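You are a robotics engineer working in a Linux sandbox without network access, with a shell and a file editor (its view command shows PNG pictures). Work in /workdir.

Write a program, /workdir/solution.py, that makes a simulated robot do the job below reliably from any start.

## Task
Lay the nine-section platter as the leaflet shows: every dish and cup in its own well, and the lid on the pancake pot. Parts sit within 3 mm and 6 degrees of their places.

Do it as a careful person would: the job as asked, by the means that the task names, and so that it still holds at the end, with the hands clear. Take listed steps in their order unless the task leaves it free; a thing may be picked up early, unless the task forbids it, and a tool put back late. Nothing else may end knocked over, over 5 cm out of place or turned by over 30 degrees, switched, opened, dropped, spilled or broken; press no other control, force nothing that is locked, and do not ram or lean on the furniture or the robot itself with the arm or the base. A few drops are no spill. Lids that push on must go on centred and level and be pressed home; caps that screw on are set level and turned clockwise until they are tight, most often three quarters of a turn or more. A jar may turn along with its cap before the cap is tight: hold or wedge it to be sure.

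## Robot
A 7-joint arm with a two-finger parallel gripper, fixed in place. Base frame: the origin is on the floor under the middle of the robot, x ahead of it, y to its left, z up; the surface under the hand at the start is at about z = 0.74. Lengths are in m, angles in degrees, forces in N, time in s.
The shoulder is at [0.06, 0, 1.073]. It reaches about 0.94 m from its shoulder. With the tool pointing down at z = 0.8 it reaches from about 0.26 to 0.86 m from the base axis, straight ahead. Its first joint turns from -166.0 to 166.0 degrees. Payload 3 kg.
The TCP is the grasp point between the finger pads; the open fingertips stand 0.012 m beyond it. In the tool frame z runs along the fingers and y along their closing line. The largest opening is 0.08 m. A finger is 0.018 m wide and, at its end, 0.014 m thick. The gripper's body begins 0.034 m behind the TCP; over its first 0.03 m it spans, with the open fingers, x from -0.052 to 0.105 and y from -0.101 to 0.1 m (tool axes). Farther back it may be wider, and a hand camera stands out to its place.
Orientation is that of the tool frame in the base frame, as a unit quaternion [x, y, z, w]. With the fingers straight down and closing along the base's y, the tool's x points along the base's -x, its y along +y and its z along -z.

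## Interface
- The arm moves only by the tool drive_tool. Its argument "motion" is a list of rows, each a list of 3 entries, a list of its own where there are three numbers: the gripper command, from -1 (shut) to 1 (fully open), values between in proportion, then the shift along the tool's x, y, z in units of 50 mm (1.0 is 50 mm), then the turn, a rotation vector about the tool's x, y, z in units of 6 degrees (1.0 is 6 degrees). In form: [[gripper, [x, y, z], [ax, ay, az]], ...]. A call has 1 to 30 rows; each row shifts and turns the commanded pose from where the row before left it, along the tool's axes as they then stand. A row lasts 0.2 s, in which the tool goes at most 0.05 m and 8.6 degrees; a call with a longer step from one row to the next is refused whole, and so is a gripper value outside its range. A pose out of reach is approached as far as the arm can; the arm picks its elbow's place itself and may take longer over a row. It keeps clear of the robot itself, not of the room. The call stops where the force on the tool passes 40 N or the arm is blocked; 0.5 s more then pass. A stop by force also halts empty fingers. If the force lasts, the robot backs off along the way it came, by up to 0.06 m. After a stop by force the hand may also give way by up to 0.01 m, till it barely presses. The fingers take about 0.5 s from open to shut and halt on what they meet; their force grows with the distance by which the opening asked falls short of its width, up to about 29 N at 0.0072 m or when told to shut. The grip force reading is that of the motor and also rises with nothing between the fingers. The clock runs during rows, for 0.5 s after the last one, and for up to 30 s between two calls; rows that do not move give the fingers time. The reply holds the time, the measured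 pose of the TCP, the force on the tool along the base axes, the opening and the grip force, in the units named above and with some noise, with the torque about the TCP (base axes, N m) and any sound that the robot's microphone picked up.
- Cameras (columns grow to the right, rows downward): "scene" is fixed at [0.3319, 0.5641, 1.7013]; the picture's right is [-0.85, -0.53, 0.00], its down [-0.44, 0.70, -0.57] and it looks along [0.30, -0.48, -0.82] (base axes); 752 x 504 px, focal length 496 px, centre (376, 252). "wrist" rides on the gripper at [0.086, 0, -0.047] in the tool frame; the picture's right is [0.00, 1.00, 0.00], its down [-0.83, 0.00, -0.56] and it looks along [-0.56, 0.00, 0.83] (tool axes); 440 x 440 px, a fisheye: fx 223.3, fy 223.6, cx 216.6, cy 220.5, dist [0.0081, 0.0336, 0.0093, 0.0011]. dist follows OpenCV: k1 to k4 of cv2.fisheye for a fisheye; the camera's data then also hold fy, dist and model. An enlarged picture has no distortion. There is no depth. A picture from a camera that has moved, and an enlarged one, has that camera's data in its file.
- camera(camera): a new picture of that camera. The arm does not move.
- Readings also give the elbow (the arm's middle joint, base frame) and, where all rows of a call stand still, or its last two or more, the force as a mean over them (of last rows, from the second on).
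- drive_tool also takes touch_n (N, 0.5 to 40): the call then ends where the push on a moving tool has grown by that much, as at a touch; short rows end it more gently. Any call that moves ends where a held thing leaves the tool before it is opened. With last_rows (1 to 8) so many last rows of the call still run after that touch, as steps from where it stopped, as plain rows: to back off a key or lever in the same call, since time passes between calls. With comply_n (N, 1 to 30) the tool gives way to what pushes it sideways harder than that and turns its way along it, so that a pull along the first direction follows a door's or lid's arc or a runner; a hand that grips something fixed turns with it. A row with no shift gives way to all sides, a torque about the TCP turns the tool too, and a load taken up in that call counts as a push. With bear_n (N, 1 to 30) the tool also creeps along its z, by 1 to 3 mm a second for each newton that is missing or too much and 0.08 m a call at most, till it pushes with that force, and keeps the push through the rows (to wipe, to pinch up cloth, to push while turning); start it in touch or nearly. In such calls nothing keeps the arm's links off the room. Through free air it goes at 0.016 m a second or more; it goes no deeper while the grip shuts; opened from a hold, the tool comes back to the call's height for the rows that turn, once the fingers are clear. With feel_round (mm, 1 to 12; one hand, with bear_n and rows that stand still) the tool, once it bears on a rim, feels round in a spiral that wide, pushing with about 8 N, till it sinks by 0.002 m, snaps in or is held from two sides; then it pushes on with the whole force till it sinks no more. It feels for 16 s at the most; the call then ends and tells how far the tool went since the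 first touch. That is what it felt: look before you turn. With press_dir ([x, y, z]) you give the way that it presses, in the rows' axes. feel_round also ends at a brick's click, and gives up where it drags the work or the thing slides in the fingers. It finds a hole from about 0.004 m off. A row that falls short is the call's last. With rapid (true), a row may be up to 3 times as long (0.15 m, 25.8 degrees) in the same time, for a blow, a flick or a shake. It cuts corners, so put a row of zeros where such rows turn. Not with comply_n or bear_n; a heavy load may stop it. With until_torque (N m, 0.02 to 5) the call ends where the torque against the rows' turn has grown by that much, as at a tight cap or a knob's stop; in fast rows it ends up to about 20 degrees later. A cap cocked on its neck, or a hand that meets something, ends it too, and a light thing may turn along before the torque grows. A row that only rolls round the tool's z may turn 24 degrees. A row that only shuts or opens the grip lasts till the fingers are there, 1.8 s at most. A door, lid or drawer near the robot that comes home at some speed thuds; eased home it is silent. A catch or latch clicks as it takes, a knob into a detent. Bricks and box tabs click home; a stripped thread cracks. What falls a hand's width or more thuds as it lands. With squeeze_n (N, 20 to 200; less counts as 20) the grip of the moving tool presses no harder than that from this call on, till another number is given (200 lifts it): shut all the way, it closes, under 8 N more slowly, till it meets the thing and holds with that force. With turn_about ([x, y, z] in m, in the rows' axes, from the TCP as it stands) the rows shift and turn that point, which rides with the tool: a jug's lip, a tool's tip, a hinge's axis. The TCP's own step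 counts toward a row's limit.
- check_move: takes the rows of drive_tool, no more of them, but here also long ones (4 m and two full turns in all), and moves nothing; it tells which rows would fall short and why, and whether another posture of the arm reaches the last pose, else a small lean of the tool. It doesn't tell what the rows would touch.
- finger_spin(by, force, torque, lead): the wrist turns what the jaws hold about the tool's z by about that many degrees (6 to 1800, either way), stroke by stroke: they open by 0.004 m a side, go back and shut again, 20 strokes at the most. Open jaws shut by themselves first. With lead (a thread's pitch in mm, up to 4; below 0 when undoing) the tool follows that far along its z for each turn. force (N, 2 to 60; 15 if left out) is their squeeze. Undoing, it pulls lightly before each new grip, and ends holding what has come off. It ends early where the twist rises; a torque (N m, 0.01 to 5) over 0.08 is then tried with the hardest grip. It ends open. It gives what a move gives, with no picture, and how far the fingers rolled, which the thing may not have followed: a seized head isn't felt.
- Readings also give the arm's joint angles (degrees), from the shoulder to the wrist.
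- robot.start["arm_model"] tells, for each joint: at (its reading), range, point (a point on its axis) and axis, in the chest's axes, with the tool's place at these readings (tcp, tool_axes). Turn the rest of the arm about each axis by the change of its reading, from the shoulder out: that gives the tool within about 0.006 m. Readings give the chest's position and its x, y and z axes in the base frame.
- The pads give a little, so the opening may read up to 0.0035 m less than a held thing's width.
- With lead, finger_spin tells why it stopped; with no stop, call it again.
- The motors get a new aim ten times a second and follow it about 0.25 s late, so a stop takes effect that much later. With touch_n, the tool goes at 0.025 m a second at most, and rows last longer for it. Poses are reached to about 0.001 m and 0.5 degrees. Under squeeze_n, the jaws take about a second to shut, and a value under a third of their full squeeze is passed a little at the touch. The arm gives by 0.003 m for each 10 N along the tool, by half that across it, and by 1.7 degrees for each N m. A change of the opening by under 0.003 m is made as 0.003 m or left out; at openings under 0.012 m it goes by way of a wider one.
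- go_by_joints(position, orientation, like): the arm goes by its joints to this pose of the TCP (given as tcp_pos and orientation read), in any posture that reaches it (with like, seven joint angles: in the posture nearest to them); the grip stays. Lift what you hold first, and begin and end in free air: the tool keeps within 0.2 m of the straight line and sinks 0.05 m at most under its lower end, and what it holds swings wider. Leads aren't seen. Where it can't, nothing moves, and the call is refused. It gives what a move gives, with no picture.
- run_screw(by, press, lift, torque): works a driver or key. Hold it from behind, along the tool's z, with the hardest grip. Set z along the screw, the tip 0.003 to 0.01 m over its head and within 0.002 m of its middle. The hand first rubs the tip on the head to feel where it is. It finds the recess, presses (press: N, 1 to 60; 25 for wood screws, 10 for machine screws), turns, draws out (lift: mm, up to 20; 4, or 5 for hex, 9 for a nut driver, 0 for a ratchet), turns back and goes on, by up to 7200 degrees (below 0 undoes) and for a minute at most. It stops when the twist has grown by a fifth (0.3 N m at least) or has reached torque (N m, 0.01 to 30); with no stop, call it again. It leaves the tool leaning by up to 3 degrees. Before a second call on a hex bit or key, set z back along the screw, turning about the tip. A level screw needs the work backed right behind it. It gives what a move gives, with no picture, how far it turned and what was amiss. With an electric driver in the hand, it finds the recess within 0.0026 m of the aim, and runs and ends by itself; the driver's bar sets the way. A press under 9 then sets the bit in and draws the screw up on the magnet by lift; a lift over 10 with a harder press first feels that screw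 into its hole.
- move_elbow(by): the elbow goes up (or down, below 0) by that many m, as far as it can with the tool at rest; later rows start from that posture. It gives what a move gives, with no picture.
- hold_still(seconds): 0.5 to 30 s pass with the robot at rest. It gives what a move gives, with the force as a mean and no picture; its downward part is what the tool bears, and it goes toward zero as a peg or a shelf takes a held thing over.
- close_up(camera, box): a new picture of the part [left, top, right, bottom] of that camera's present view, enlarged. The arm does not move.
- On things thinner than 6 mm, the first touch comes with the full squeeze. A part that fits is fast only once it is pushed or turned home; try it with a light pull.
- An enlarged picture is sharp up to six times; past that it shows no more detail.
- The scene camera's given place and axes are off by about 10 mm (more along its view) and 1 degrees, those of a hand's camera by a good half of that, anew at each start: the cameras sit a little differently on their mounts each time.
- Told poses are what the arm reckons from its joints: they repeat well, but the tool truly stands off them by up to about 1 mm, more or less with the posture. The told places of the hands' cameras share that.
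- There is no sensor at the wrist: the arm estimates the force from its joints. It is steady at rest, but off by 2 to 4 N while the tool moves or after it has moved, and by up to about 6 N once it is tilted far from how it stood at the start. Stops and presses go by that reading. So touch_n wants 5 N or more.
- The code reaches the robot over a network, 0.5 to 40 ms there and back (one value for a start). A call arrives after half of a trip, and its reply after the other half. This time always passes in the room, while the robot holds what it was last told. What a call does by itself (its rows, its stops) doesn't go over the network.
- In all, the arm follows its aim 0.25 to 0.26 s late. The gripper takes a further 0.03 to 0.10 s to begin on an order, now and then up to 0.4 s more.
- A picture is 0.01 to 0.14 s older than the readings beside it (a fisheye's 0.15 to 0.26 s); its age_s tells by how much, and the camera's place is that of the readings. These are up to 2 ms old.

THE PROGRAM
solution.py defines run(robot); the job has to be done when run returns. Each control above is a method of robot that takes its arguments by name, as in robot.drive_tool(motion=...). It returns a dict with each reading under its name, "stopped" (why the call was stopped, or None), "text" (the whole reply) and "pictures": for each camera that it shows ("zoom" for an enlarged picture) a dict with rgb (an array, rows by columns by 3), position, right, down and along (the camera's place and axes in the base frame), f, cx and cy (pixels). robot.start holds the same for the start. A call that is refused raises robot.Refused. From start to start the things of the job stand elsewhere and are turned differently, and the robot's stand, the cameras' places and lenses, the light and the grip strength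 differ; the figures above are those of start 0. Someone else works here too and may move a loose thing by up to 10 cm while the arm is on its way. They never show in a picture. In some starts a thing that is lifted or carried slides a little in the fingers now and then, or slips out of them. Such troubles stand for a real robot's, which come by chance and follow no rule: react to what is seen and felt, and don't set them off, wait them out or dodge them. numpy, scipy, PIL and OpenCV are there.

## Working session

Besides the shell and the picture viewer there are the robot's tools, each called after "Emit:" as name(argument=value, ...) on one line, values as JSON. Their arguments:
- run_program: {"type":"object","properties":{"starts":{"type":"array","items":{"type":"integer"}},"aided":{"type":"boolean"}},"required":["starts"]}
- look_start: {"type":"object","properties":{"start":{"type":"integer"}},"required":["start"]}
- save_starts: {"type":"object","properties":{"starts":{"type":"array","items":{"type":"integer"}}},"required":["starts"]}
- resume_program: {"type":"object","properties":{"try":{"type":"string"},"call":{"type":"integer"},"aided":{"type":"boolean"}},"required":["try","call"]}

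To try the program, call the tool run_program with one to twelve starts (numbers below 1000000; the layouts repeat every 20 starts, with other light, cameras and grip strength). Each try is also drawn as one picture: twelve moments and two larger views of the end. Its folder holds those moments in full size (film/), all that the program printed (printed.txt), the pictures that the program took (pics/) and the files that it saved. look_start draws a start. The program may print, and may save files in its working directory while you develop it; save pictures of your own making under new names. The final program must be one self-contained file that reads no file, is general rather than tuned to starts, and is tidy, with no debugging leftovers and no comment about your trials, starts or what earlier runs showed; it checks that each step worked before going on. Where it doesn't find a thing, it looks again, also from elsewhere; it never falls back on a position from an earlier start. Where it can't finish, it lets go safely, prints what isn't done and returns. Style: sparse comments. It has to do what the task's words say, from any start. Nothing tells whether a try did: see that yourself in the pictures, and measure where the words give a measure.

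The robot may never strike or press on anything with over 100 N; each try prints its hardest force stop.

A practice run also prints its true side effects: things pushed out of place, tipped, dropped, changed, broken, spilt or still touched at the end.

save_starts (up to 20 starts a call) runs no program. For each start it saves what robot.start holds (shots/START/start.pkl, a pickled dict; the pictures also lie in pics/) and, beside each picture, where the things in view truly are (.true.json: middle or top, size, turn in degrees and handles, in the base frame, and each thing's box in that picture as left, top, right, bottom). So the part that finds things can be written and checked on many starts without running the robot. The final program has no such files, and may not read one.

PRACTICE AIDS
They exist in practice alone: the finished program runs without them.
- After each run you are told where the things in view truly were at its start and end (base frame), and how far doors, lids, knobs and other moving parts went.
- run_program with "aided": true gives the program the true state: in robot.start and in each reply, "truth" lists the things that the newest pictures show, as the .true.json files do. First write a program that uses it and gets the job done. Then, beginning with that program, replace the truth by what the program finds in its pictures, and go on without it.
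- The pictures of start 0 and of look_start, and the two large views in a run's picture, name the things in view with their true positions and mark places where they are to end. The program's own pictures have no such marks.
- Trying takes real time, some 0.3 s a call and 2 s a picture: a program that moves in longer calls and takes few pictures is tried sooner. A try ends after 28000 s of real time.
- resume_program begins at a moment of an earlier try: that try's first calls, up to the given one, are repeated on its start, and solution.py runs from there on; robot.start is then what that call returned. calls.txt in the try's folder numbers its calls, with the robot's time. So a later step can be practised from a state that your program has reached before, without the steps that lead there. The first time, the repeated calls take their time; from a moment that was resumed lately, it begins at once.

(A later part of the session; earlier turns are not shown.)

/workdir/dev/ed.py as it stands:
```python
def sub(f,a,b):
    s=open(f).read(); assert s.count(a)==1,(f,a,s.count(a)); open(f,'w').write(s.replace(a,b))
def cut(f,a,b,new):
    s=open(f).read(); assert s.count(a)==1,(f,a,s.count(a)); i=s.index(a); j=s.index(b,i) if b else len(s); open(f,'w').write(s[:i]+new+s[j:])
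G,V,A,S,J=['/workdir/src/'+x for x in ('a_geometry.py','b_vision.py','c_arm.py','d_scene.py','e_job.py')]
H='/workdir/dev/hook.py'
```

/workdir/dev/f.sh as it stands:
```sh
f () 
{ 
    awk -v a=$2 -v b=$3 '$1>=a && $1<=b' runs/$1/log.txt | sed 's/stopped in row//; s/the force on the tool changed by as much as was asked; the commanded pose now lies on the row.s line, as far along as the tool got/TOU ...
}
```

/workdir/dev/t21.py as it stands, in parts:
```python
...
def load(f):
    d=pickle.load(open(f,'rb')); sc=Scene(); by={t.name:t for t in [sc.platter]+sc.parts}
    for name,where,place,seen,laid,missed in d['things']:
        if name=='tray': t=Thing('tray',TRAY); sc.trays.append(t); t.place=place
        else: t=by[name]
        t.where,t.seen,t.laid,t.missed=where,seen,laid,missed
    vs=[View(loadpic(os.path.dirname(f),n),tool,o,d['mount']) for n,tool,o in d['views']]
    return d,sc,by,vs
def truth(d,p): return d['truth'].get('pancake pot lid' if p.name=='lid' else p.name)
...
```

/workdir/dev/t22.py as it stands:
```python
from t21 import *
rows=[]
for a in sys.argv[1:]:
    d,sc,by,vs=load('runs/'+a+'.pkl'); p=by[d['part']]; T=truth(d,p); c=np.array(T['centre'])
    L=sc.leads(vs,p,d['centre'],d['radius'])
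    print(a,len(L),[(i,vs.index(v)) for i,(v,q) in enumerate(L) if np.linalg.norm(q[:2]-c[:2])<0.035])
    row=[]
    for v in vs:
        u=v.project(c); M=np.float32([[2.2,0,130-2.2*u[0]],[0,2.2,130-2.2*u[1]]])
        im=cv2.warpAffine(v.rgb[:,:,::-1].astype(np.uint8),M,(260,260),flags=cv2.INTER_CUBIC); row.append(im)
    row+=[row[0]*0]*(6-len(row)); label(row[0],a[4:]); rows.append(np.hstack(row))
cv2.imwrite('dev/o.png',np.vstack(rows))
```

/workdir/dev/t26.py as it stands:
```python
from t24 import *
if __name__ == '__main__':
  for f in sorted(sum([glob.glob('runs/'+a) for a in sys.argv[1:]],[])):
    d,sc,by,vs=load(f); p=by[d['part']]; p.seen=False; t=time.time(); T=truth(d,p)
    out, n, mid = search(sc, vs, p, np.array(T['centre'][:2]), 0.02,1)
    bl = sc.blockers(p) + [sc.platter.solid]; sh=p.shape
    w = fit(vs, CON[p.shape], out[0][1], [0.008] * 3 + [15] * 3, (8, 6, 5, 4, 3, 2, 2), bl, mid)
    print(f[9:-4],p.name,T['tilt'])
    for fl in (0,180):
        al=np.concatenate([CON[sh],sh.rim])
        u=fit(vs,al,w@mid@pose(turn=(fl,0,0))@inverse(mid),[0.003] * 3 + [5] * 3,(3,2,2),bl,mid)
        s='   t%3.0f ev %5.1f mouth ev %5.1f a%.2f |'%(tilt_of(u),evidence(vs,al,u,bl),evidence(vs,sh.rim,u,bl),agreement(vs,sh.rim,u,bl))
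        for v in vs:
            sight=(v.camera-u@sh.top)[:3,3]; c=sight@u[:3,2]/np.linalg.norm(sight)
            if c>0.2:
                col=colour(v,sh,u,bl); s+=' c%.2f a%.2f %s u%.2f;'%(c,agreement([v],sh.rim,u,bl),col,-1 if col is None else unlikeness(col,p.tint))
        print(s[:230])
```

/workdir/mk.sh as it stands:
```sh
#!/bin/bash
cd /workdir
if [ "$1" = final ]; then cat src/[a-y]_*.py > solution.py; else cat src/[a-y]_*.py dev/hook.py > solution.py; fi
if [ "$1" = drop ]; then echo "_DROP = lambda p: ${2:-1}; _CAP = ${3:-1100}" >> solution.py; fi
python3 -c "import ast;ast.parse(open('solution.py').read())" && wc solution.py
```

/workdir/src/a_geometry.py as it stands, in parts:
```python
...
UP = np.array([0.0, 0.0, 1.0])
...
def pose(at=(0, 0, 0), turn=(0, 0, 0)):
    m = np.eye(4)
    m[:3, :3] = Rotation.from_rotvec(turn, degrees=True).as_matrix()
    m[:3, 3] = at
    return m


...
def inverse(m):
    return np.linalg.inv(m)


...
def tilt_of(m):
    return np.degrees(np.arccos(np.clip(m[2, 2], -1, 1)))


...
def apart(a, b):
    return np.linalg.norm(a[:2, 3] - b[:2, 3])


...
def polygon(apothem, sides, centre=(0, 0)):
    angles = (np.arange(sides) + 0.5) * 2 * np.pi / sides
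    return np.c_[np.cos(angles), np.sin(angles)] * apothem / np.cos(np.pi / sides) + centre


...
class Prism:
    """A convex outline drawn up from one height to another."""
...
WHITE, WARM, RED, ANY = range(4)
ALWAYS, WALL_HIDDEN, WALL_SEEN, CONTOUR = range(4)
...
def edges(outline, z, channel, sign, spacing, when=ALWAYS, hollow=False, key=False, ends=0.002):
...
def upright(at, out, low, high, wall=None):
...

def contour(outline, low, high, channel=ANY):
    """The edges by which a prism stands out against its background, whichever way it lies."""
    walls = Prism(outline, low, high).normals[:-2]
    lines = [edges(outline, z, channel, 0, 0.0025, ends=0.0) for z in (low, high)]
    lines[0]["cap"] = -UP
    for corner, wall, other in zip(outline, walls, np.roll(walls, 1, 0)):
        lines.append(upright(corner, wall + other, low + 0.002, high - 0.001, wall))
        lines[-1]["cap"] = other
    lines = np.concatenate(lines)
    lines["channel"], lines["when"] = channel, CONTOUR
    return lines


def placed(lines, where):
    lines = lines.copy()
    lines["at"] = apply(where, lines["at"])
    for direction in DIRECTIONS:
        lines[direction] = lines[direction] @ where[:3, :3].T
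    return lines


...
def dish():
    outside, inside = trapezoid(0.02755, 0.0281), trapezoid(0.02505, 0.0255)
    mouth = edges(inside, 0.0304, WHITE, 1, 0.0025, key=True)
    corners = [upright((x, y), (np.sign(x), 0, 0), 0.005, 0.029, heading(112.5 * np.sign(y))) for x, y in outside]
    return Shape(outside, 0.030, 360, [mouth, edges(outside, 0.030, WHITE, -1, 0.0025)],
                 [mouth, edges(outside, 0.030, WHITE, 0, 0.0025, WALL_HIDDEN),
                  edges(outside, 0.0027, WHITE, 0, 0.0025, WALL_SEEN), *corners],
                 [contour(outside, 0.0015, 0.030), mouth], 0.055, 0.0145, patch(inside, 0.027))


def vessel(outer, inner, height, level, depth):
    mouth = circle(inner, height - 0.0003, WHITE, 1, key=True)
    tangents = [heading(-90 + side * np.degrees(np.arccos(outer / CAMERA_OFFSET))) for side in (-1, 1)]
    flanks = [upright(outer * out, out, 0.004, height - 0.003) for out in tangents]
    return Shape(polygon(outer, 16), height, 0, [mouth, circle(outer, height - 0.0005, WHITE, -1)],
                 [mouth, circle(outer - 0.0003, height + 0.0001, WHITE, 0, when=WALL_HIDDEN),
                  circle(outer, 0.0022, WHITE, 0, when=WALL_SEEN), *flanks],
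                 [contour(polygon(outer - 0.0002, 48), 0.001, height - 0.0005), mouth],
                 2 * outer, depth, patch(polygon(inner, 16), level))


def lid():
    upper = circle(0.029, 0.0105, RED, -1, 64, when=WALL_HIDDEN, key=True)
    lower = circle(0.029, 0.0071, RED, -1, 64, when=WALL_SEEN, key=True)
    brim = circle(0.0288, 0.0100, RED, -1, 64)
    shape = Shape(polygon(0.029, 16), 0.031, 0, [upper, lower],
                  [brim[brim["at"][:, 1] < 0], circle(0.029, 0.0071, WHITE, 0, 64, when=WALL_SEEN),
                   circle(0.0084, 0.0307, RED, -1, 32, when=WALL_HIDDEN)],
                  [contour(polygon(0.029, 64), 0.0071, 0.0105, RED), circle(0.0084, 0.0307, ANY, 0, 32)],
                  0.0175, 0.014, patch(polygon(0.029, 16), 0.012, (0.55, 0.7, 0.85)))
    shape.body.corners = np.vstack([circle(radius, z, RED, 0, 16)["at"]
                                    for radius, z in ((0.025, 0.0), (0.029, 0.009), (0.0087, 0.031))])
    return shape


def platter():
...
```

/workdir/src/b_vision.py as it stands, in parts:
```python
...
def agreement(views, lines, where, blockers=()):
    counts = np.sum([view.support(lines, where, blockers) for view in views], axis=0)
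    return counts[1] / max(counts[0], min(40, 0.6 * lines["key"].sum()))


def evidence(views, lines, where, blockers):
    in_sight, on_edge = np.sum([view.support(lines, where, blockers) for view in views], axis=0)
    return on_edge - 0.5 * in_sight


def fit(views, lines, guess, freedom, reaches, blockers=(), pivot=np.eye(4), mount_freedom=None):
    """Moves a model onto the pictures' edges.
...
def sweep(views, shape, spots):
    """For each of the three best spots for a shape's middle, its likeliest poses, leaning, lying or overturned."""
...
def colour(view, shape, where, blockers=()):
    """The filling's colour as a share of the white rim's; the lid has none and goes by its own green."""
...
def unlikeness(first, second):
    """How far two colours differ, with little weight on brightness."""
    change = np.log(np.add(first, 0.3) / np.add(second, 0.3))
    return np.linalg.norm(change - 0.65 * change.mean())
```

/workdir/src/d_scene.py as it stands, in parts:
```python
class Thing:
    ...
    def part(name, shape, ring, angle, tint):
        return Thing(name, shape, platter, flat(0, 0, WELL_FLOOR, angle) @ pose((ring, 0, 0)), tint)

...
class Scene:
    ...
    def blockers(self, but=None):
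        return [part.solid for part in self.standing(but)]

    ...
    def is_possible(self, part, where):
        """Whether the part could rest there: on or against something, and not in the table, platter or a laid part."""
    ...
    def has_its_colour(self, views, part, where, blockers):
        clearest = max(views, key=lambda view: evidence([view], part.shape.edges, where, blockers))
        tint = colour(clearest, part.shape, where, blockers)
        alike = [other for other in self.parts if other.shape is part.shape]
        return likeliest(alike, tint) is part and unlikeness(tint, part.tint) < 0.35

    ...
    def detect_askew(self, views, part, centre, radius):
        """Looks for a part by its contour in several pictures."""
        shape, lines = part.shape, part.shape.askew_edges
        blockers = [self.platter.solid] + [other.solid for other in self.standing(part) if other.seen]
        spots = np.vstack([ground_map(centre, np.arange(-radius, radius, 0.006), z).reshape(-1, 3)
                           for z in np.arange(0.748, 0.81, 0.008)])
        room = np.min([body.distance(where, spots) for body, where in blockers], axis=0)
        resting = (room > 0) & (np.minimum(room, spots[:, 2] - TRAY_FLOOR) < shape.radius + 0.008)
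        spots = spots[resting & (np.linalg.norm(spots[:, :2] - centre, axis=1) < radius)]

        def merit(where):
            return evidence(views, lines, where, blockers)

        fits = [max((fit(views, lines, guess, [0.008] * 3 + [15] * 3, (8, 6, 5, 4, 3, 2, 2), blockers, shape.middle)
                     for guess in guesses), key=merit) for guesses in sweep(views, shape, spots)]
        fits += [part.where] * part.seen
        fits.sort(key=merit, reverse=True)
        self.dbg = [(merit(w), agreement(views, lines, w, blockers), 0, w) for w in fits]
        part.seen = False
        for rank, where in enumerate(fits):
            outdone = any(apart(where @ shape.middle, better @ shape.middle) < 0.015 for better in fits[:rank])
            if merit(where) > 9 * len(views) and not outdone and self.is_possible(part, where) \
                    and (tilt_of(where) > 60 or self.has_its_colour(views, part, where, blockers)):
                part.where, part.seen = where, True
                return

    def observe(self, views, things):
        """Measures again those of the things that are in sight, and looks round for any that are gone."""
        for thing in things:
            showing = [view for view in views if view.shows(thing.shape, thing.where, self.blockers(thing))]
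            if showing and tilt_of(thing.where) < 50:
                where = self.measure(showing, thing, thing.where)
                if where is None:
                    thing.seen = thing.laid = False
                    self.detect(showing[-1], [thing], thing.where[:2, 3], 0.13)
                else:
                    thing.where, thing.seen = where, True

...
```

```bash
cd /workdir; cat > dev/e5.py <<'EOF'
from ed import *
cut(G,'def contour(','def placed(','''def contour(outline, low, high, channel=ANY):
    """The edges by which a prism stands out against its background, whichever way it lies, and its foot's edge."""
    walls = Prism(outline, low, high).normals[:-2]
    top, foot, crease = (edges(outline, z, channel, 0, 0.0025, when, ends=0.0)
                         for z, when in ((high, CONTOUR), (low, CONTOUR), (low, WALL_SEEN)))
    foot["cap"] = crease["cap"] = -UP
    sides = []
    for corner, wall, other in zip(outline, walls, np.roll(walls, 1, 0)):
        side = upright(corner, wall + other, low + 0.002, high - 0.001, wall)
        side["cap"], side["channel"], side["when"] = other, channel, CONTOUR
        sides.append(side)
    return [top, foot, *sides, crease]


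''')
sub(G,'[contour(outside, 0.0015, 0.030), mouth]','[*contour(outside, 0.0015, 0.030), mouth]')
sub(G,'[contour(polygon(outer - 0.0002, 48), 0.001, height - 0.0005), mouth]','[*contour(polygon(outer - 0.0002, 48), 0.001, height - 0.0005), mouth]')
sub(G,'[contour(polygon(0.029, 64), 0.0071, 0.0105, RED), circle','[*contour(polygon(0.029, 64), 0.0071, 0.0105, RED)[:-1], circle')
sub(S,'if merit(where) > 9 * len(views) and not outdone','if merit(where) > 70 * np.sqrt(shape.radius) * len(views) and not outdone')
EOF
cd dev; python3 e5.py; cd ..; OMP_NUM_THREADS=1 OPENBLAS_NUM_THREADS=1 python3 dev/t21.py '012_start*/askew*' | sed 's/ s0.00//g' | cut -c1-100;  sed -i 's/al=np.concatenate(\[CON\[sh\],sh.rim\])/al=sh.askew_edges/' dev/t26.py
```

```text
2s0/110 egg yolk  v6 t20  off 15 FOUND t20 e1 | ev279 a0.74 t20 e1 | ev-34 a0.41 t135 e173 imp | ev-
2s0/148 beef dish v6 t30  off 17 FOUND t30 e1 | ev359 a0.81 t30 e1 | ev-101 a0.38 t71 e143 | ev-156 
2s0/225 cabbage d v6 t32  off 11 FOUND t32 e1 | ev370 a0.84 t32 e1 | ev22 a0.54 t133 e58 imp | ev-2 
2s0/263 pepper di v6 t34  off 34 FOUND t33 e1 | ev380 a0.87 t33 e1 | ev340 a0.92 t0 e85 | ev-9 a0.49
2s0/311 mushroom  v6 t13  off  6 FOUND t13 e1 | ev364 a0.84 t13 e1 | ev74 a0.64 t153 e155 imp | ev-1
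2s0/350 bean past v6 t77  off 26 FOUND t78 e1 | ev200 a0.88 t78 e1 | ev-28 a0.44 t116 e7 | ev-64 a0.
2s0/392 bean past v6 t90  off 20 FOUND t91 e1 | ev163 a0.80 t91 e1 | ev-21 a0.43 t121 e108 | ev-60 a
2s0/432 pesto cup v6 t0   off 22 FOUND t1 e2 | ev145 a0.69 t1 e2 | ev5 a0.51 t97 e141 | ev4 a0.53 t1
2s0/533 pancake p v6 t90  off 55 FOUND t90 e1 | ev281 a0.80 t90 e1 21s
2s0/539 pancake p v3 t90  off191 FOUND t89 e1 | ev154 a0.84 t89 e1 | ev-12 a0.45 t162 e160 imp 22s
2s0/590 lid       v6 t41  off 22 FOUND t42 e2 | ev163 a0.82 t42 e2 | ev15 a0.62 t75 e138 imp | ev3 a
2s0/621 bean past v6 t90  off 37 FOUND t92 e2 | ev138 a0.75 t92 e2 | ev-17 a0.44 t159 e156 imp | ev-
2s0/627 bean past v3 t90  off283 - | ev58 a0.90 t176 e215 imp | ev17 a0.75 t132 e376 imp | ev-14 a0.
2s0/656 bean past v6 t90  off231 - | ev31 a0.64 t152 e267 imp | ev16 a0.55 t35 e336 imp | ev-15 a0.4
2s0/662 bean past v3 t90  off283 - | ev57 a0.75 t8 e174 imp | ev19 a0.64 t128 e210 imp | ev12 a0.63 
2s0/668 bean past v3 t90  off273 - | ev33 a0.68 t150 e219 imp | ev22 a0.65 t114 e316 imp | ev22 a0.7
2s0/674 bean past v3 t90  off121 FOUND t84 e3 | ev98 a0.88 t84 e3 | ev98 a0.85 t93 e3 9s
2s0/690 bean past v6 t90  off196 - | ev10 a0.53 t145 e233 imp | ev9 a0.52 t135 e220 imp | ev-80 a0.3
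2s0/719 bean past v6 t90  off227 - | ev23 a0.59 t147 e230 imp | ev12 a0.53 t142 e278 | ev-15 a0.47 t
2s0/733 bean past v6 t90  off243 - | ev11 a0.54 t148 e240 imp | ev6 a0.52 t143 e240 imp | ev-22 a0.4
2s0/749 bean past v6 t90  off198 - | ev24 a0.56 t141 e191 imp | ev4 a0.51 t136 e211 imp | ev-62 a0.3
2s0/755 bean past v3 t90  off283 - | ev53 a0.82 t9 e175 imp | ev15 a0.56 t135 e397 | ev13 a0.79 t80 
2s0/761 bean past v3 t90  off273 - | ev40 a0.79 t8 e386 imp | ev32 a0.67 t141 e220 imp | ev24 a0.67 
2s0/767 bean past v3 t90  off121 FOUND t93 e3 | ev93 a0.83 t93 e3 | ev18 a0.64 t98 e204 imp 9s
2s0/797 bean past v6 t90  off232 - | ev36 a0.63 t138 e331 imp | ev17 a0.56 t141 e231 imp | ev-28 a0.
2s3/157 beef dish v6 t0   off 20 FOUND t0 e1 | ev352 a0.80 t0 e1 | ev113 a0.60 t1 e55 | ev-29 a0.47 
2s3/223 cabbage d v6 t13  off 27 FOUND t14 e1 | ev367 a0.81 t14 e1 | ev9 a0.51 t180 e131 21s
2s3/289 mushroom  v6 t30  off 24 FOUND t31 e1 | ev406 a0.87 t31 e1 | ev40 a0.57 t150 e139 imp | ev38
2s3/337 bean past v6 t90  off 50 FOUND t90 e1 | ev171 a0.82 t90 e1 | ev-31 a0.44 t99 e6 | ev-39 a0.4
2s3/343 bean past v3 t90  off170 FOUND t89 e2 | ev79 a0.81 t89 e2 | ev13 a0.57 t127 e187 imp 10s
2s3/359 bean past v6 t90  off166 - | ev29 a0.60 t147 e106 imp | ev-5 a0.49 t151 e9 | ev-11 a0.47 t12
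2s3/408 pesto cup v6 t180 off 63 FOUND t179 e2 | ev117 a0.70 t179 e2 | ev-121 a0.27 t88 e6 8s
2s3/414 pesto cup v3 t180 off391 - | ev25 a0.65 t156 e272 imp | ev16 a0.60 t136 e283 imp | ev9 a0.56
2s3/430 pesto cup v6 t180 off313 - | ev30 a0.57 t132 e290 imp | ev7 a0.52 t139 e436 | ev-7 a0.48 t12
2s3/436 pesto cup v3 t180 off391 - | ev45 a0.80 t176 e466 imp | ev23 a0.62 t130 e285 imp | ev15 a0.5
2s3/442 pesto cup v3 t180 off300 - | ev80 a0.88 t5 e465 imp | ev35 a0.71 t115 e283 imp | ev27 a0.76 
2s3/507 mustard c v6 t90  off 46 FOUND t91 e1 | ev181 a0.81 t91 e1 | ev-91 a0.33 t115 e76 imp 10s
2s3/513 mustard c v3 t90  off259 - | ev31 a0.71 t176 e392 imp | ev20 a0.59 t135 e265 imp | ev4 a0.52
2s3/519 mustard c v3 t90  off288 - | ev82 a0.90 t4 e118 imp | ev40 a0.74 t115 e402 imp | ev25 a0.79 
2s3/525 mustard c v3 t90  off 77 FOUND t88 e1 | ev133 a0.90 t88 e1 | ev29 a0.61 t111 e267 | ev-14 a0
2s3/575 pancake p v6 t0   off 33 FOUND t0 e2 | ev320 a0.80 t0 e2 | ev-57 a0.42 t153 e88 imp | ev-74 
```

```bash
cd /workdir; cat > dev/t26.py <<'EOF'
from t21 import *
def one(f):
    cv2.setNumThreads(1)
    d,sc,by,vs=load(f); p=by[d['part']]; p.seen=False; T=truth(d,p); sh=p.shape
    sc.detect_askew(vs,p,np.array(T['centre'][:2]),0.02)
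    bl = sc.blockers(p) + [sc.platter.solid]; o=[f[9:-4]+' '+p.name]
    al=sh.askew_edges; nc=al[~((al['cap'][:,2]<-0.5)&(al['when']==WALL_SEEN))]
    for fl in (0,180):
        u=fit(vs,al,p.where@sh.middle@pose(turn=(fl,0,0))@inverse(sh.middle),[0.003] * 3 + [5] * 3,(3,2,2),bl,sh.middle)
        s='   t%3.0f ev %5.1f nocrease %5.1f mouth %5.1f |'%(tilt_of(u),evidence(vs,al,u,bl),evidence(vs,nc,u,bl),evidence(vs,sh.rim,u,bl))
        for v in vs:
            sight=(v.camera-u@sh.top)[:3,3]; c=sight@u[:3,2]/np.linalg.norm(sight)
            if c>0.2:
                col=colour(v,sh,u,bl); s+=' c%.2f u%.2f w%.2f;'%(c,-1 if col is None else unlikeness(col,p.tint),-1 if col is None else unlikeness(col,1.0))
        o.append(s[:200])
    return '\n'.join(o)
if __name__=='__main__':
  import multiprocessing
  with multiprocessing.Pool(2) as pool:
    for o in pool.imap(one,sorted(sum([glob.glob('runs/'+a) for a in sys.argv[1:]],[]))): print(o,flush=True)
EOF
OMP_NUM_THREADS=1 OPENBLAS_NUM_THREADS=1 python3 dev/t26.py 012_start0/askew_{350,392,533,539,621,674}* 012_start3/askew_{337,343,507,525}*
```

```text
start0/askew_350 bean paste cup
   t 78 ev 198.8 nocrease 184.8 mouth  20.8 | c0.50 u0.02 w0.57; c0.46 u0.05 w0.55;
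   t100 ev 157.8 nocrease 147.1 mouth -10.1 | c0.41 u0.47 w0.11; c0.42 u0.52 w0.10;
start0/askew_392 bean paste cup
   t 91 ev 161.4 nocrease 153.9 mouth  19.8 | c0.37 u0.12 w0.48; c0.23 u0.35 w0.24;
   t 90 ev 132.9 nocrease 127.6 mouth -11.5 | c0.50 u0.60 w0.02; c0.58 u0.59 w0.02;
start0/askew_533 pancake pot
   t 90 ev 278.8 nocrease 288.3 mouth  -3.5 | c0.29 u0.14 w0.18;
   t 89 ev 268.7 nocrease 271.0 mouth -18.9 | c0.43 u0.19 w0.05; c0.72 u0.17 w0.02; c0.54 u0.15 w0.02;
start0/askew_539 pancake pot
   t 89 ev 151.1 nocrease 125.4 mouth   0.0 |
   t 89 ev 147.9 nocrease 147.9 mouth  10.1 | c0.30 u0.19 w0.05; c0.54 u0.15 w0.25;
start0/askew_621 bean paste cup
   t 92 ev 136.7 nocrease 102.8 mouth   0.0 |
   t 85 ev  87.9 nocrease  87.9 mouth  -3.5 | c0.40 u0.51 w0.07; c0.67 u0.48 w0.11; c0.41 u0.54 w0.05; c0.35 u0.64 w0.08;
start0/askew_674 bean paste cup
   t 93 ev  96.9 nocrease  96.9 mouth   8.7 | c0.45 u0.13 w0.48;
   t 86 ev  97.8 nocrease  90.0 mouth   0.0 |
start3/askew_337 bean paste cup
   t 92 ev 169.5 nocrease 193.3 mouth  45.5 | c0.25 u0.21 w0.38; c0.22 u0.33 w0.27;
   t 89 ev 170.1 nocrease 167.8 mouth  23.2 | c0.33 u0.33 w0.27; c0.68 u0.27 w0.43; c0.55 u0.32 w0.36;
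start3/askew_343 bean paste cup
   t 90 ev  81.3 nocrease  76.2 mouth  11.2 | c0.27 u0.50 w0.12; c0.42 u0.28 w0.32;
   t 91 ev  57.9 nocrease  66.0 mouth   0.0 |
start3/askew_507 mustard cup
   t 91 ev 176.4 nocrease 190.7 mouth  32.6 | c0.30 u0.35 w0.48; c0.20 u0.66 w0.17;
   t 88 ev 163.2 nocrease 153.9 mouth  -8.8 | c0.70 u0.76 w0.05; c0.58 u0.78 w0.02;
start3/askew_525 mustard cup
   t 88 ev 132.4 nocrease 132.4 mouth  47.1 | c0.27 u0.67 w0.12; c0.53 u0.28 w0.59;
   t 88 ev 100.3 nocrease  84.4 mouth   0.0 |
```

```bash
cd /workdir; cat > dev/e6.py <<'EOF'
from ed import *
cut(S,'        def merit(where):','    def observe(self','''        def merit(where):
            return evidence(views, lines, where, blockers)

        def refined(guess):
            return fit(views, lines, guess, [0.008] * 3 + [15] * 3, (8, 6, 5, 4, 3, 2, 2), blockers, shape.middle)

        mouth = lines[lines["sign"] != 0]
        fits = [max(map(refined, guesses), key=lambda where: merit(where) + 2 * evidence(views, mouth, where, blockers))
                for guesses in sweep(views, shape, spots)]
        if part.seen and tilt_of(part.where) < 50:
            fits.append(part.where)
        fits.sort(key=merit, reverse=True)
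        self.dbg = [(merit(w), agreement(views, lines, w, blockers), 0, w) for w in fits]
        part.seen = False
        for rank, where in enumerate(fits):
            outdone = any(apart(where @ shape.middle, better @ shape.middle) < 0.015 for better in fits[:rank])
            if merit(where) > 70 * np.sqrt(shape.radius) * len(views) and not outdone and self.is_possible(part, where) \\
                    and (tilt_of(where) > 50 or self.has_its_colour(views, part, where, blockers)):
                part.where, part.seen = where, True
                return

''')
EOF
cd dev; python3 e6.py; cd ..; OMP_NUM_THREADS=1 OPENBLAS_NUM_THREADS=1 python3 dev/t21.py 012_start0/askew_{110,350,392,432,533,590,621,674}* 012_start3/askew_{337,408,507,575}* | sed 's/ s0.00//g' | cut -c1-100; sed -i '/self.dbg = /d' src/d_scene.py; ./mk.sh drop "p.shape is not DISH" 1200
```

```text
2s0/110 egg yolk  v6 t20  off 15 FOUND t20 e1 | ev278 a0.74 t20 e1 | ev-34 a0.41 t135 e173 imp | ev-
2s0/350 bean past v6 t77  off 26 FOUND t78 e1 | ev199 a0.88 t78 e1 | ev-28 a0.44 t116 e7 | ev-64 a0.
2s0/392 bean past v6 t90  off 20 FOUND t91 e1 | ev163 a0.80 t91 e1 | ev-21 a0.43 t121 e108 | ev-60 a
2s0/432 pesto cup v6 t0   off 22 FOUND t1 e2 | ev145 a0.69 t1 e2 | ev4 a0.53 t116 e87 imp | ev-1 a0.
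2s0/533 pancake p v6 t90  off 55 FOUND t90 e1 | ev281 a0.80 t90 e1 23s
2s0/590 lid       v6 t41  off 22 FOUND t42 e2 | ev163 a0.82 t42 e2 | ev15 a0.62 t75 e138 imp | ev3 a
2s0/621 bean past v6 t90  off 37 FOUND t92 e2 | ev138 a0.75 t92 e2 | ev-17 a0.44 t159 e156 imp | ev-
2s0/674 bean past v3 t90  off121 FOUND t93 e3 | ev98 a0.85 t93 e3 10s
2s3/337 bean past v6 t90  off 50 FOUND t92 e1 | ev170 a0.81 t92 e1 | ev-31 a0.44 t99 e6 | ev-39 a0.4
2s3/408 pesto cup v6 t180 off 63 FOUND t179 e2 | ev117 a0.70 t179 e2 | ev-139 a0.25 t112 e10 imp 10s
2s3/507 mustard c v6 t90  off 46 FOUND t91 e1 | ev181 a0.81 t91 e1 | ev-91 a0.33 t115 e76 imp 12s
2s3/575 pancake p v6 t0   off 33 FOUND t0 e2 | ev319 a0.80 t0 e2 | ev-57 a0.42 t153 e88 imp | ev-74 
 1548  8750 74968 solution.py
```

Emit:
run_program(starts=[1,7], aided=true)

```text
start 1: the program ran to its end; ended at 916 s after 472 calls; force stops 0; side effects: none; picture: runs/014_start1/film.png
truly, at the start (base frame, m): lacquer platter middle [0.553, 0.072, 0.751], turned 63.0 degrees; carrot dish middle [0.636, -0.327, 0.759], turned -96.0 degrees; cucumber dish middle [0.761, 0.451, 0.759], turned -92.0 degrees; beef dish middle [0.728, -0.336, 0.759], turned -96.0 degrees; egg yolk dish middle [0.669, 0.454, 0.759], turned 88.0 degrees; cabbage dish middle [0.739, -0.226, 0.759], turned 84.0 degrees; shrimp dish middle [0.758, 0.341, 0.759], turned 88.0 degrees; mushroom dish middle [0.647, -0.217, 0.759], turned -96.0 degrees; pepper dish middle [0.666, 0.344, 0.759], turned -92.0 degrees; mustard cup middle [0.545, -0.182, 0.761], turned -6.0 degrees; chilli paste cup middle [0.565, 0.482, 0.761], turned -2.0 degrees; pesto cup middle [0.56, 0.322, 0.761], turned -2.0 degrees; bean paste cup middle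 [0.529, -0.341, 0.761], turned -6.0 degrees; pancake pot middle [0.537, -0.262, 0.764], turned -6.0 degrees; pancake pot lid middle [0.562, 0.402, 0.759], turned -2.0 degrees; cream topping tray middle [0.657, 0.399, 0.747], turned -92.0 degrees
truly, at the end (base frame, m): lacquer platter middle [0.553, 0.072, 0.751], turned 63.0 degrees; carrot dish middle [0.62, 0.039, 0.765], turned -117.0 degrees; cucumber dish middle [0.624, 0.096, 0.765], turned -71.0 degrees; beef dish middle [0.587, 0.138, 0.765], turned -27.0 degrees; egg yolk dish middle [0.53, 0.144, 0.765], turned 18.0 degrees; cabbage dish middle [0.486, 0.105, 0.765], turned 63.0 degrees; shrimp dish middle [0.483, 0.049, 0.765], turned 108.0 degrees; mushroom dish middle [0.519, 0.005, 0.765], turned 153.0 degrees; pepper dish middle [0.577, 0.001, 0.765], turned -161.0 degrees; mustard cup middle [0.596, -0.061, 0.767], turned -15.0 degrees; chilli paste cup middle [0.685, 0.116, 0.767], turned 51.0 degrees; pesto cup middle [0.509, 0.204, 0.767], turned 154.0 degrees; bean paste cup middle [0.42, 0.028, 0.767], turned 153.0 degrees; pancake pot middle [0.553, 0.072, 0.77], turned -152.0 degrees; pancake pot lid middle [0.553, 0.073, 0.798], turned -35.0 degrees; cream topping tray middle [0.656, 0.399, 0.747], turned -92.0 degrees
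truly, parts that move: rice cooker heat dial turns from 210 (shut) to 0 (open) degrees: 210 at the start, 210 to 210 on the way, 210 at the end
The platter is laid.
calls 472 t 916.2

start 7: the program ran to its end; ended at 1601 s after 699 calls; force stops 0; side effects: none; picture: runs/014_start7/film.png
truly, at the start (base frame, m): lacquer platter middle [0.625, 0.018, 0.751], turned 42.0 degrees; carrot dish middle [0.703, -0.381, 0.759], turned -90.0 degrees; cucumber dish middle [0.797, 0.401, 0.759], turned -94.0 degrees; beef dish middle [0.795, -0.381, 0.759], turned -90.0 degrees; egg yolk dish middle [0.705, 0.407, 0.759], turned 86.0 degrees; cabbage dish middle [0.795, -0.271, 0.759], turned 90.0 degrees; shrimp dish middle [0.789, 0.291, 0.759], turned 86.0 degrees; mushroom dish middle [0.703, -0.271, 0.759], turned -90.0 degrees; pepper dish middle [0.698, 0.297, 0.759], turned -94.0 degrees; mustard cup middle [0.598, -0.246, 0.761], turned 0.0 degrees; chilli paste cup middle [0.602, 0.439, 0.761], turned -4.0 degrees; pesto cup middle [0.591, 0.279, 0.761], turned -4.0 degrees; bean paste cup middle [0.598, -0.406, 0.761], turned 0.0 degrees; pancake pot middle [0.598, -0.326, 0.764], turned 0.0 degrees; pancake pot lid middle [0.597, 0.359, 0.759], turned -4.0 degrees
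truly, at the end (base frame, m): lacquer platter middle [0.625, 0.018, 0.751], turned 42.0 degrees; carrot dish middle [0.68, 0.068, 0.765], turned -48.0 degrees; cucumber dish middle [0.63, 0.092, 0.765], turned -3.0 degrees; beef dish middle [0.575, 0.074, 0.765], turned 41.0 degrees; egg yolk dish middle [0.551, 0.022, 0.765], turned 86.0 degrees; cabbage dish middle [0.569, -0.032, 0.765], turned 132.0 degrees; shrimp dish middle [0.62, -0.056, 0.765], turned 176.0 degrees; mushroom dish middle [0.675, -0.039, 0.765], turned -138.0 degrees; pepper dish middle [0.7, 0.013, 0.765], turned -93.0 degrees; mustard cup middle [0.764, 0.01, 0.767], turned -149.0 degrees; chilli paste cup middle [0.725, 0.343, 0.761], turned 112.0 degrees; pesto cup middle [0.486, 0.026, 0.767], turned -43.0 degrees; bean paste cup middle [0.616, -0.121, 0.767], turned 4.0 degrees; pancake pot middle [0.624, 0.017, 0.77], turned -176.0 degrees; pancake pot lid middle [0.623, 0.017, 0.798], turned -41.0 degrees
chilli paste cup: it was not found
chilli paste cup: it was not found
chilli paste cup: it was not found
Not done: the chilli paste cup is not in its place
calls 699 t 1601.2
```

```bash
cd /workdir; grep -E "TESTDROP|TROUBLE|ASKEW|ODD|SEARCH|SET_DOWN|UNWIND|SHORT|MAKE|LAY .*(cup|pot|lid)" runs/014_start7/log.txt | cut -c1-210 | head -70
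```

```text
173  296.8 LAY bean paste cup
180  309.8 TESTDROP row 6 of 17
181  315.0 TROUBLE it slipped out of the fingers
182  317.2 LAY bean paste cup
182  317.2 SEARCH bean paste cup
201  341.9 LAY pesto cup
208  353.6 TESTDROP row 10 of 30
209  357.6 TROUBLE it slipped out of the fingers
210  359.7 LAY pesto cup
210  359.7 SEARCH pesto cup
230  396.0 LAY chilli paste cup
237  407.6 TESTDROP row 3 of 17
238  412.3 TROUBLE it slipped out of the fingers
239  414.3 LAY chilli paste cup
239  414.3 SEARCH chilli paste cup
251  438.8 ASKEW chilli paste cup True [609.0 424.3 759.3] y-42.8 t88.0 mid [596.8 412.5 759.9] a0.63 ev86 TRUE [596. 412. 761.] y134.0 t90 cpu 11
263  468.4 ASKEW chilli paste cup True [608.8 424.8 759.6] y-43.3 t88.9 mid [596.9 412.7 759.9] a0.64 ev88 TRUE [596. 412. 761.] y134.0 t90 cpu 4
265  479.5 PICK chilli paste cup ODD cost 17.2 w 34.0 open 52.0 pitch 80 slant 11 room 2.3 mid [596.9 412.7 759.9] t89 TRUE [596. 412. 761.] y134.0 t90
269  487.1 TROUBLE it is held askew and must be set down first
269  487.1 SET_DOWN
274  500.6 LAY chilli paste cup
274  500.6 SEARCH chilli paste cup
286  526.0 ASKEW chilli paste cup False [658.5 206.2 763.2] y-0.0 t2.7   TRUE [635. 349. 761.] y112.0 t180 cpu 9
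292  548.9 ASKEW chilli paste cup False [658.5 206.2 763.2] y-0.0 t2.7   TRUE [635. 349. 761.] y112.0 t180 cpu 12
298  572.4 ASKEW chilli paste cup False [588.7 117.7 770.2] y0.0 t0.1   TRUE [635. 349. 761.] y112.0 t180 cpu 11
304  595.1 ASKEW chilli paste cup False [588.7 117.7 770.2] y0.0 t0.1   TRUE [635. 349. 761.] y112.0 t180 cpu 11
310  617.5 ASKEW chilli paste cup False [588.7 117.7 770.2] y0.0 t0.1   TRUE [635. 349. 761.] y112.0 t180 cpu 11
316  642.4 ASKEW chilli paste cup True [635.7 349.4 776.8] y5.6 t178.7 mid [635.9 349.7 759.8] a0.73 ev68 TRUE [635. 349. 761.] y112.0 t180 cpu 10
317  656.8    SHORT out of reach, approached as far as the arm can: row 17 (row 17: joint 1 at its end (1 is at the shoulder); short by 0.003 m and 4.0 degrees)
318  658.2    SHORT out of reach, approached as far as the arm can: row 4 (row 4: joint 1 at its end (1 is at the shoulder); short by 0.015 m and 0.0 degrees)
319  663.5 UNWIND [462.7 3.3 1040.9] y-179.9 t179.8
332  686.2 ASKEW chilli paste cup False [635.7 349.4 776.8] y5.6 t178.7   TRUE [635. 349. 761.] y112.0 t180 cpu 4
338  702.5 ASKEW chilli paste cup True [635.2 348.7 778.6] y-1.1 t177.7 mid [635.7 349.1 761.6] a0.70 ev60 TRUE [635. 349. 761.] y112.0 t180 cpu 10
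350  731.3 ASKEW chilli paste cup False [635.2 348.7 778.6] y-1.1 t177.7   TRUE [635. 349. 761.] y112.0 t180 cpu 4
350  731.3 TROUBLE it was not found
350  731.3 LAY mustard cup
357  746.9 TESTDROP row 13 of 20
358  751.5 TROUBLE it slipped out of the fingers
359  753.5 LAY mustard cup
359  753.5 SEARCH mustard cup
371  773.6 ASKEW mustard cup True [781.8 -128.2 756.7] y37.7 t88.8 mid [ 771.2 -114.9  757. ] a0.81 ev191 TRUE [ 771. -114.  757.] y38.0 t90 cpu 13
383  803.5 ASKEW mustard cup True [781.4 -128.0 756.8] y39.4 t88.6 mid [ 771.  -114.6  757.2] a0.78 ev185 TRUE [ 771. -114.  757.] y38.0 t90 cpu 4
385  811.1 PICK mustard cup ODD cost 18.2 w 34.0 open 52.0 pitch 90 slant 2 room 15.8 mid [ 771.  -114.6  757.2] t89 TRUE [ 771. -114.  757.] y38.0 t90
389  819.4 TROUBLE it is held askew and must be set down first
389  819.4 SET_DOWN
394  833.7 LAY mustard cup
394  833.7 SEARCH mustard cup
406  855.6 ASKEW mustard cup True [639.0 -300.8 761.9] y-8.2 t91.4 mid [ 636.5 -317.6  761.5] a0.74 ev138 TRUE [ 636. -318.  761.] y171.0 t90 cpu 12
408  874.2 PICK mustard cup ODD cost 17.9 w 34.0 open 52.0 pitch 90 slant 9 room 25.1 mid [ 636.5 -317.6  761.5] t91 TRUE [ 636. -318.  761.] y171.0 t90
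412  882.5 TROUBLE it is held askew and must be set down first
412  882.5 SET_DOWN
417  894.8 LAY mustard cup
417  894.8 SEARCH mustard cup
436  922.4 LAY pancake pot
443  933.5 TESTDROP row 2 of 19
444  938.1 TROUBLE it slipped out of the fingers
445  940.1 LAY pancake pot
445  940.1 SEARCH pancake pot
464  973.2 LAY lid
471  984.7 TESTDROP row 13 of 19
472  991.0 TROUBLE it slipped out of the fingers
473  993.1 LAY lid
473  993.1 SEARCH lid
485 1013.5 ASKEW lid True [598.6 87.0 780.0] y0.2 t0.2 mid [598.7  87.  795.5] a0.79 ev170 TRUE [598.  87. 795.] y-37.0 t0 cpu 7
504 1051.8 LAY chilli paste cup
504 1051.8 SEARCH chilli paste cup
516 1074.4 ASKEW chilli paste cup False [663.0 200.7 762.6] y-0.0 t2.9   TRUE [635. 349. 761.] y112.0 t180 cpu 7
522 1094.1 ASKEW chilli paste cup False [663.0 200.7 762.6] y-0.0 t2.9   TRUE [635. 349. 761.] y112.0 t180 cpu 11
528 1116.6 ASKEW chilli paste cup False [597.0 125.1 763.0] y-0.0 t0.0   TRUE [635. 349. 761.] y112.0 t180 cpu 10
534 1138.5 ASKEW chilli paste cup True [556.1 -49.7 802.7] y43.7 t109.3 mid [570.4 -56.8 797. ] a0.63 ev28 TRUE [635. 349. 761.] y112.0 t180 cpu 10
```

```bash
cd /workdir; grep -E "TESTDROP|TROUBLE|ASKEW|ODD|SEARCH|SET_DOWN|UNWIND|SHORT|MAKE|LAY .*(cup|pot|lid)" runs/014_start1/log.txt | cut -c1-210 | head -70
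```

```text
161  278.4 LAY bean paste cup
168  289.0 TESTDROP row 14 of 30
169  295.6 TROUBLE it slipped out of the fingers
170  297.7 LAY bean paste cup
170  297.7 SEARCH bean paste cup
182  324.7 ASKEW bean paste cup True [505.6 -215.6 761.1] y-93.8 t90.4 mid [ 522.6 -215.9  761. ] a0.84 ev160 TRUE [ 523. -216.  761.] y89.0 t90 cpu 12
194  354.8 ASKEW bean paste cup True [505.4 -215.7 761.7] y-78.9 t91.0 mid [ 522.4 -215.9  761.4] a0.83 ev154 TRUE [ 523. -216.  761.] y89.0 t90 cpu 5
196  363.5 PICK bean paste cup ODD cost 29.2 w 34.0 open 52.0 pitch 180 slant 5 room 6.7 mid [ 522.4 -215.9  761.4] t91 TRUE [ 523. -216.  761.] y89.0 t90
200  371.4 TROUBLE it is held askew and must be set down first
200  371.4 SET_DOWN
204  380.6 LAY bean paste cup
204  380.6 SEARCH bean paste cup
216  405.8 ASKEW bean paste cup True [642.9 -254.1 760.4] y103.5 t88.9 mid [ 659.9 -253.7  760.7] a0.68 ev106 TRUE [ 661. -253.  761.] y90.0 t90 cpu 11
219  428.8 PICK bean paste cup ODD cost 16.9 w 34.0 open 52.0 pitch 80 slant 10 room 25.5 mid [ 659.9 -253.7  760.7] t89 TRUE [ 661. -253.  761.] y90.0 t90
223  436.5 TROUBLE it is held askew and must be set down first
223  436.5 SET_DOWN
228  450.3 LAY bean paste cup
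228  450.3 SEARCH bean paste cup
247  478.9 LAY pesto cup
254  489.8 TESTDROP row 15 of 20
255  496.8 TROUBLE it slipped out of the fingers
256  498.9 LAY pesto cup
256  498.9 SEARCH pesto cup
275  531.0 LAY chilli paste cup
282  541.4 TESTDROP row 6 of 22
283  546.2 TROUBLE it slipped out of the fingers
284  548.2 LAY chilli paste cup
284  548.2 SEARCH chilli paste cup
303  577.8 LAY mustard cup
310  589.8 TESTDROP row 3 of 10
311  594.1 TROUBLE it slipped out of the fingers
312  596.1 LAY mustard cup
312  596.1 SEARCH mustard cup
324  615.7 ASKEW mustard cup True [537.5 -106.6 757.4] y-60.2 t90.4 mid [552.3 -98.4 757.3] a0.84 ev206 TRUE [553. -98. 757.] y-61.0 t90 cpu 12
336  644.0 ASKEW mustard cup True [537.7 -106.7 757.2] y-62.0 t90.6 mid [552.6 -98.4 757.1] a0.82 ev194 TRUE [553. -98. 757.] y-61.0 t90 cpu 4
338  651.2 PICK mustard cup ODD cost 30.6 w 34.0 open 40.0 pitch 110 slant 19 room 1.2 mid [552.6 -98.4 757.1] t91 TRUE [553. -98. 757.] y-61.0 t90
342  659.1 TROUBLE it is held askew and must be set down first
342  659.1 SET_DOWN
348  676.3 LAY mustard cup
348  676.3 SEARCH mustard cup
360  698.1 ASKEW mustard cup True [660.8 -260.7 761.3] y-13.7 t90.5 mid [ 656.8 -277.2  761.1] a0.75 ev143 TRUE [ 657. -277.  761.] y167.0 t90 cpu 9
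372  725.6 ASKEW mustard cup True [660.8 -260.7 760.8] y-13.8 t88.9 mid [ 656.8 -277.2  761.1] a0.73 ev137 TRUE [ 657. -277.  761.] y167.0 t90 cpu 4
374  733.7 PICK mustard cup ODD cost 15.7 w 34.0 open 52.0 pitch 80 slant 10 room 2.8 mid [ 656.8 -277.2  761.1] t89 TRUE [ 657. -277.  761.] y167.0 t90
378  742.0 TROUBLE it is held askew and must be set down first
378  742.0 SET_DOWN
383  753.8 LAY mustard cup
383  753.8 SEARCH mustard cup
402  784.6 LAY pancake pot
409  795.3 TESTDROP row 11 of 30
410  801.2 TROUBLE it slipped out of the fingers
411  803.3 LAY pancake pot
411  803.3 SEARCH pancake pot
430  836.7 LAY lid
437  847.4 TESTDROP row 3 of 19
438  851.8 TROUBLE it slipped out of the fingers
439  853.9 LAY lid
439  853.9 SEARCH lid
```

```bash
cd /workdir; . dev/f.sh; f 014_start7 263 276 200; f 014_start7 385 394 200;  f 014_start7 408 419 200; sed -n '271,275p' runs/014_start7/calls.txt | cut -c1-250; python3 dev/t22.py 014_start7/askew_251 014_start7/askew_332 014_start7/askew_350 2>&1 | tail -3
```

```text
263  468.4   platter True [625.2 15.7 740.0] y41.4 t0.0 n44 a0.56 TRUE [625.  18. 751.] y42.0 t0
263  468.4 ASKEW chilli paste cup True [608.8 424.8 759.6] y-43.3 t88.9 mid [596.9 412.7 759.9] a0.64 ev88 TRUE [596. 412. 761.] y134.0 t90 cpu 4
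264  479.5  move True [577.1 404.  836.7] psi 46 tw -1 sl 11 err [-0.   0.1 -0.5]  q22,36,17,109,-29,30,14 w 0.052
265  479.5 PICK chilli paste cup ODD cost 17.2 w 34.0 open 52.0 pitch 80 slant 11 room 2.3 mid [596.9 412.7 759.9] t89 TRUE [596. 412. 761.] y134.0 t90
266  480.8  move True [580.7 404.8 817.1] psi 46 tw -1 sl 11 err [-0.2 -0.4  0.2]  q22,38,16,108,-30,28,14 w 0.052
267  483.9  move True [590.7 406.9 763. ] psi 46 tw -2 sl 11 err [0.2 0.3 0.3] {'touch_n': 6.0} q25,46,13,103,-32,25,15 w 0.052
269  487.1  move True [590.8 407.1 817.7] psi 46 tw -2 sl 11 err [-0.2 -0.2  0.3]  q22,39,16,106,-29,29,13 w 0.0335
269  487.1 TROUBLE it is held askew and must be set down first
269  487.1 LET_GO
269  487.1 SET_DOWN
270  491.7  move True [620.  360.  829.1] psi -45 tw 51 sl 50 err [-0.1 -0.  -0.5]  q6,54,22,80,29,72,52 w 0.0335
271  494.8    stop: touch | F [1.2, 0.1, 1.2] w 0.0334 | 
271  494.8  move False [619.9 360.  766.1] psi -45 tw 50 sl 50 err [ 0.7 -0.3  8.5] {'touch_n': 6.0} q7,61,21,77,28,70,50 w 0.0334
271  494.8 RELEASE chilli paste cup off [196.2 18.8 0.8] y138.7 t29.9 open 0.0455
273  498.1  move True [660.6 319.3 822.8] psi -45 tw 50 sl 50 err [ 0.6  0.1 -0.4]  q4,60,20,70,27,79,51 w 0.0454
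274  500.6  move True [682.6 297.6 880. ] psi -45 tw 49 sl 50 err [0.4 0.4 0.5]  q2,58,20,65,26,86,54 w 0.0454
274  500.6 LAY chilli paste cup
274  500.6 SEARCH chilli paste cup
275  505.7  move True [618.4 376.8 880. ] psi 87 tw -53 sl 0 err [-0.1  0.4 -0.6]  q10,38,27,97,-22,50,-40 w 0.08
276  505.7   platter False [625.2 15.7 740.0] y41.4 t0.0 n0 a0.00 TRUE [625.  18. 751.] y42.0 t0
385  811.1 PICK mustard cup ODD cost 18.2 w 34.0 open 52.0 pitch 90 slant 2 room 15.8 mid [ 771.  -114.6  757.2] t89 TRUE [ 771. -114.  757.] y38.0 t90
386  813.1  move True [ 768.5 -108.2  815.4] psi -52 tw 44 sl 2 err [-0.2 -0.1  0.1]  q28,66,-54,78,55,66,18 w 0.0516
387  816.2  move True [ 766.2 -108.3  760.4] psi -52 tw 44 sl 2 err [ 0.2 -0.4  0.3] {'touch_n': 6.0} q27,72,-52,77,58,62,18 w 0.0516
389  819.4  move True [ 766.3 -108.5  817.6] psi -52 tw 44 sl 2 err [ 0.4  0.1 -0.6]  q29,66,-54,79,54,66,19 w 0.0332
389  819.4 TROUBLE it is held askew and must be set down first
389  819.4 LET_GO
389  819.4 SET_DOWN
390  824.8  move True [ 640. -300.  829.] psi 75 tw -57 sl 50 err [ 0.8  0.2 -0.1]  q35,67,-60,104,7,38,-86 w 0.0332
391  827.9    stop: touch | F [0.2, -0.7, 2.4] w 0.0331 | 
391  827.9  move False [ 640.5 -299.9  766. ] psi 75 tw -57 sl 50 err [ 0.4 -0.   8.1] {'touch_n': 6.0} q32,73,-56,101,8,36,-83 w 0.0331
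391  827.9 RELEASE mustard cup off [-102.4 -302.8 2.8] y-11.5 t40.2 open 0.0452
393  831.2  move True [ 655.4 -244.5  822.3] psi 75 tw -55 sl 50 err [ 0.2 -0.4  0.2]  q39,67,-59,103,6,42,-82 w 0.0451
394  833.7  move True [ 663.5 -215.2  880. ] psi 75 tw -54 sl 50 err [-0.2 -0.2 -0.1]  q44,62,-63,104,5,48,-83 w 0.0451
394  833.7 LAY mustard cup
394  833.7 SEARCH mustard cup
408  874.2   measure pancake pot [518.7 -326.7 744.0] y0.1 t0.0 was [518.1 -326.0 743.8] y0.1 t0.0 a0.96 c0.04 TRUE [ 518. -326.  764.] y0.0 t0
408  874.2 PICK mustard cup ODD cost 17.9 w 34.0 open 52.0 pitch 90 slant 9 room 25.1 mid [ 636.5 -317.6  761.5] t91 TRUE [ 636. -318.  761.] y171.0 t90
409  876.1  move True [ 643.7 -328.2  818.6] psi 82 tw -110 sl 9 err [ 0.5 -0.   0.2]  q2,53,-40,88,34,61,-129 w 0.052
410  879.3  move True [ 635.8 -325.6  764.2] psi 82 tw -110 sl 9 err [-0.3 -0.4 -0.3] {'touch_n': 6.0} q0,57,-36,89,36,56,-130 w 0.052
412  882.5  move True [ 635.6 -325.9  817.5] psi 82 tw -110 sl 9 err [-0.   0.2 -0.3]  q3,52,-40,90,34,60,-129 w 0.0331
412  882.5 TROUBLE it is held askew and must be set down first
412  882.5 LET_GO
412  882.5 SET_DOWN
413  885.7  move True [ 640. -320.  829.] psi 90 tw -61 sl 50 err [0.4 0.3 0.9]  q37,71,-62,112,20,20,-106 w 0.0331
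414  888.8    stop: touch | F [-0.8, -1.8, 1.1] w 0.0331 | 
414  888.8  move False [ 640.2 -319.8  766. ] psi 90 tw -61 sl 50 err [-0.3  0.3  8.4] {'touch_n': 6.0} q34,77,-58,108,22,18,-103 w 0.0331
414  888.8 RELEASE mustard cup off [-106.1 -322.8 4.3] y3.1 t40.1 open 0.0451
416  892.3  move True [ 640.2 -262.4  822.6] psi 90 tw -57 sl 50 err [-0.7 -0.3  0.4]  q45,71,-62,115,20,23,-102 w 0.0451
417  894.8  move True [ 639.8 -232.   880. ] psi 90 tw -56 sl 50 err [ 0.3  0.3 -0.8]  q52,67,-68,118,19,28,-103 w 0.0451
417  894.8 LAY mustard cup
417  894.8 SEARCH mustard cup
418  898.1  move True [ 677.2 -294.4  880. ] psi 42 tw -67 sl 0 err [ 0.1 -0.2 -0.2]  q16,52,-53,93,47,60,-92 w 0.08
419  898.1   platter True [624.7 18.8 739.6] y41.5 t0.0 n25 a0.27 TRUE [625.  18. 751.] y42.0 t0
419  898.1   measure mustard cup [636.4 -302.4 744.0] y0.0 t0.0 was [636.9 -302.1 744.0] y0.0 t0.0 a1.00 c0.10 TRUE [ 637. -302.  761.] y-101.0 t0
271 494.8 s drive_tool
272 495.9 s drive_tool
273 498.1 s drive_tool
274 500.6 s drive_tool
275 505.7 s drive_tool
    L=sc.leads(vs,p,d['centre'],d['radius'])
      ^^^^^^^^
AttributeError: 'Scene' object has no attribute 'leads'. Did you mean: 'load'?
```

```bash
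cd /workdir; sed -i '/L=sc.leads/d; /print(a,len(L)/d' dev/t22.py; python3 dev/t22.py 014_start7/askew_251 014_start7/askew_263 014_start7/askew_286 014_start7/askew_332; OMP_NUM_THREADS=1 python3 dev/t26.py 014_start7/askew_{251,263}*; . dev/f.sh; f 014_start7 275 298 170 | grep measure
```

```text
start7/askew_251 chilli paste cup
   t 88 ev  86.8 nocrease  80.4 mouth  36.3 | c0.46 u0.75 w0.05; c0.76 u0.73 w0.07; c0.59 u0.73 w0.08; c0.23 u0.77 w0.01;
   t 88 ev  58.7 nocrease  45.6 mouth  13.3 | c0.28 u0.51 w0.28;
start7/askew_263 chilli paste cup
   t 89 ev  88.3 nocrease  77.0 mouth  35.0 | c0.50 u0.74 w0.06; c0.61 u0.73 w0.09;
   t 89 ev  57.7 nocrease  70.8 mouth  38.1 | c0.24 u0.53 w0.26; c0.45 u0.23 w0.57;
286  526.0   measure chilli paste cup [658.5 206.2 763.2] y-0.0 t2.7 was [662.3 214.5 770.0] y0.0 t0.0 a0.98 c0.16 TRUE [635. 349. 761.] y112.0 t180
286  526.0   measure lid [494.2 352.2 743.9] y-0.0 t0.0 was [494.5 352.3 743.9] y-0.0 t0.0 a0.91 c0.12 TRUE [494. 352. 759.] y-10.0 t0
296  568.1   measure chilli paste cup [588.7 117.7 770.2] y0.0 t0.1 was [588.5 117.7 770.0] y0.0 t0.0 a0.86 c0.30 TRUE [635. 349. 761.] y112.0 t180
```

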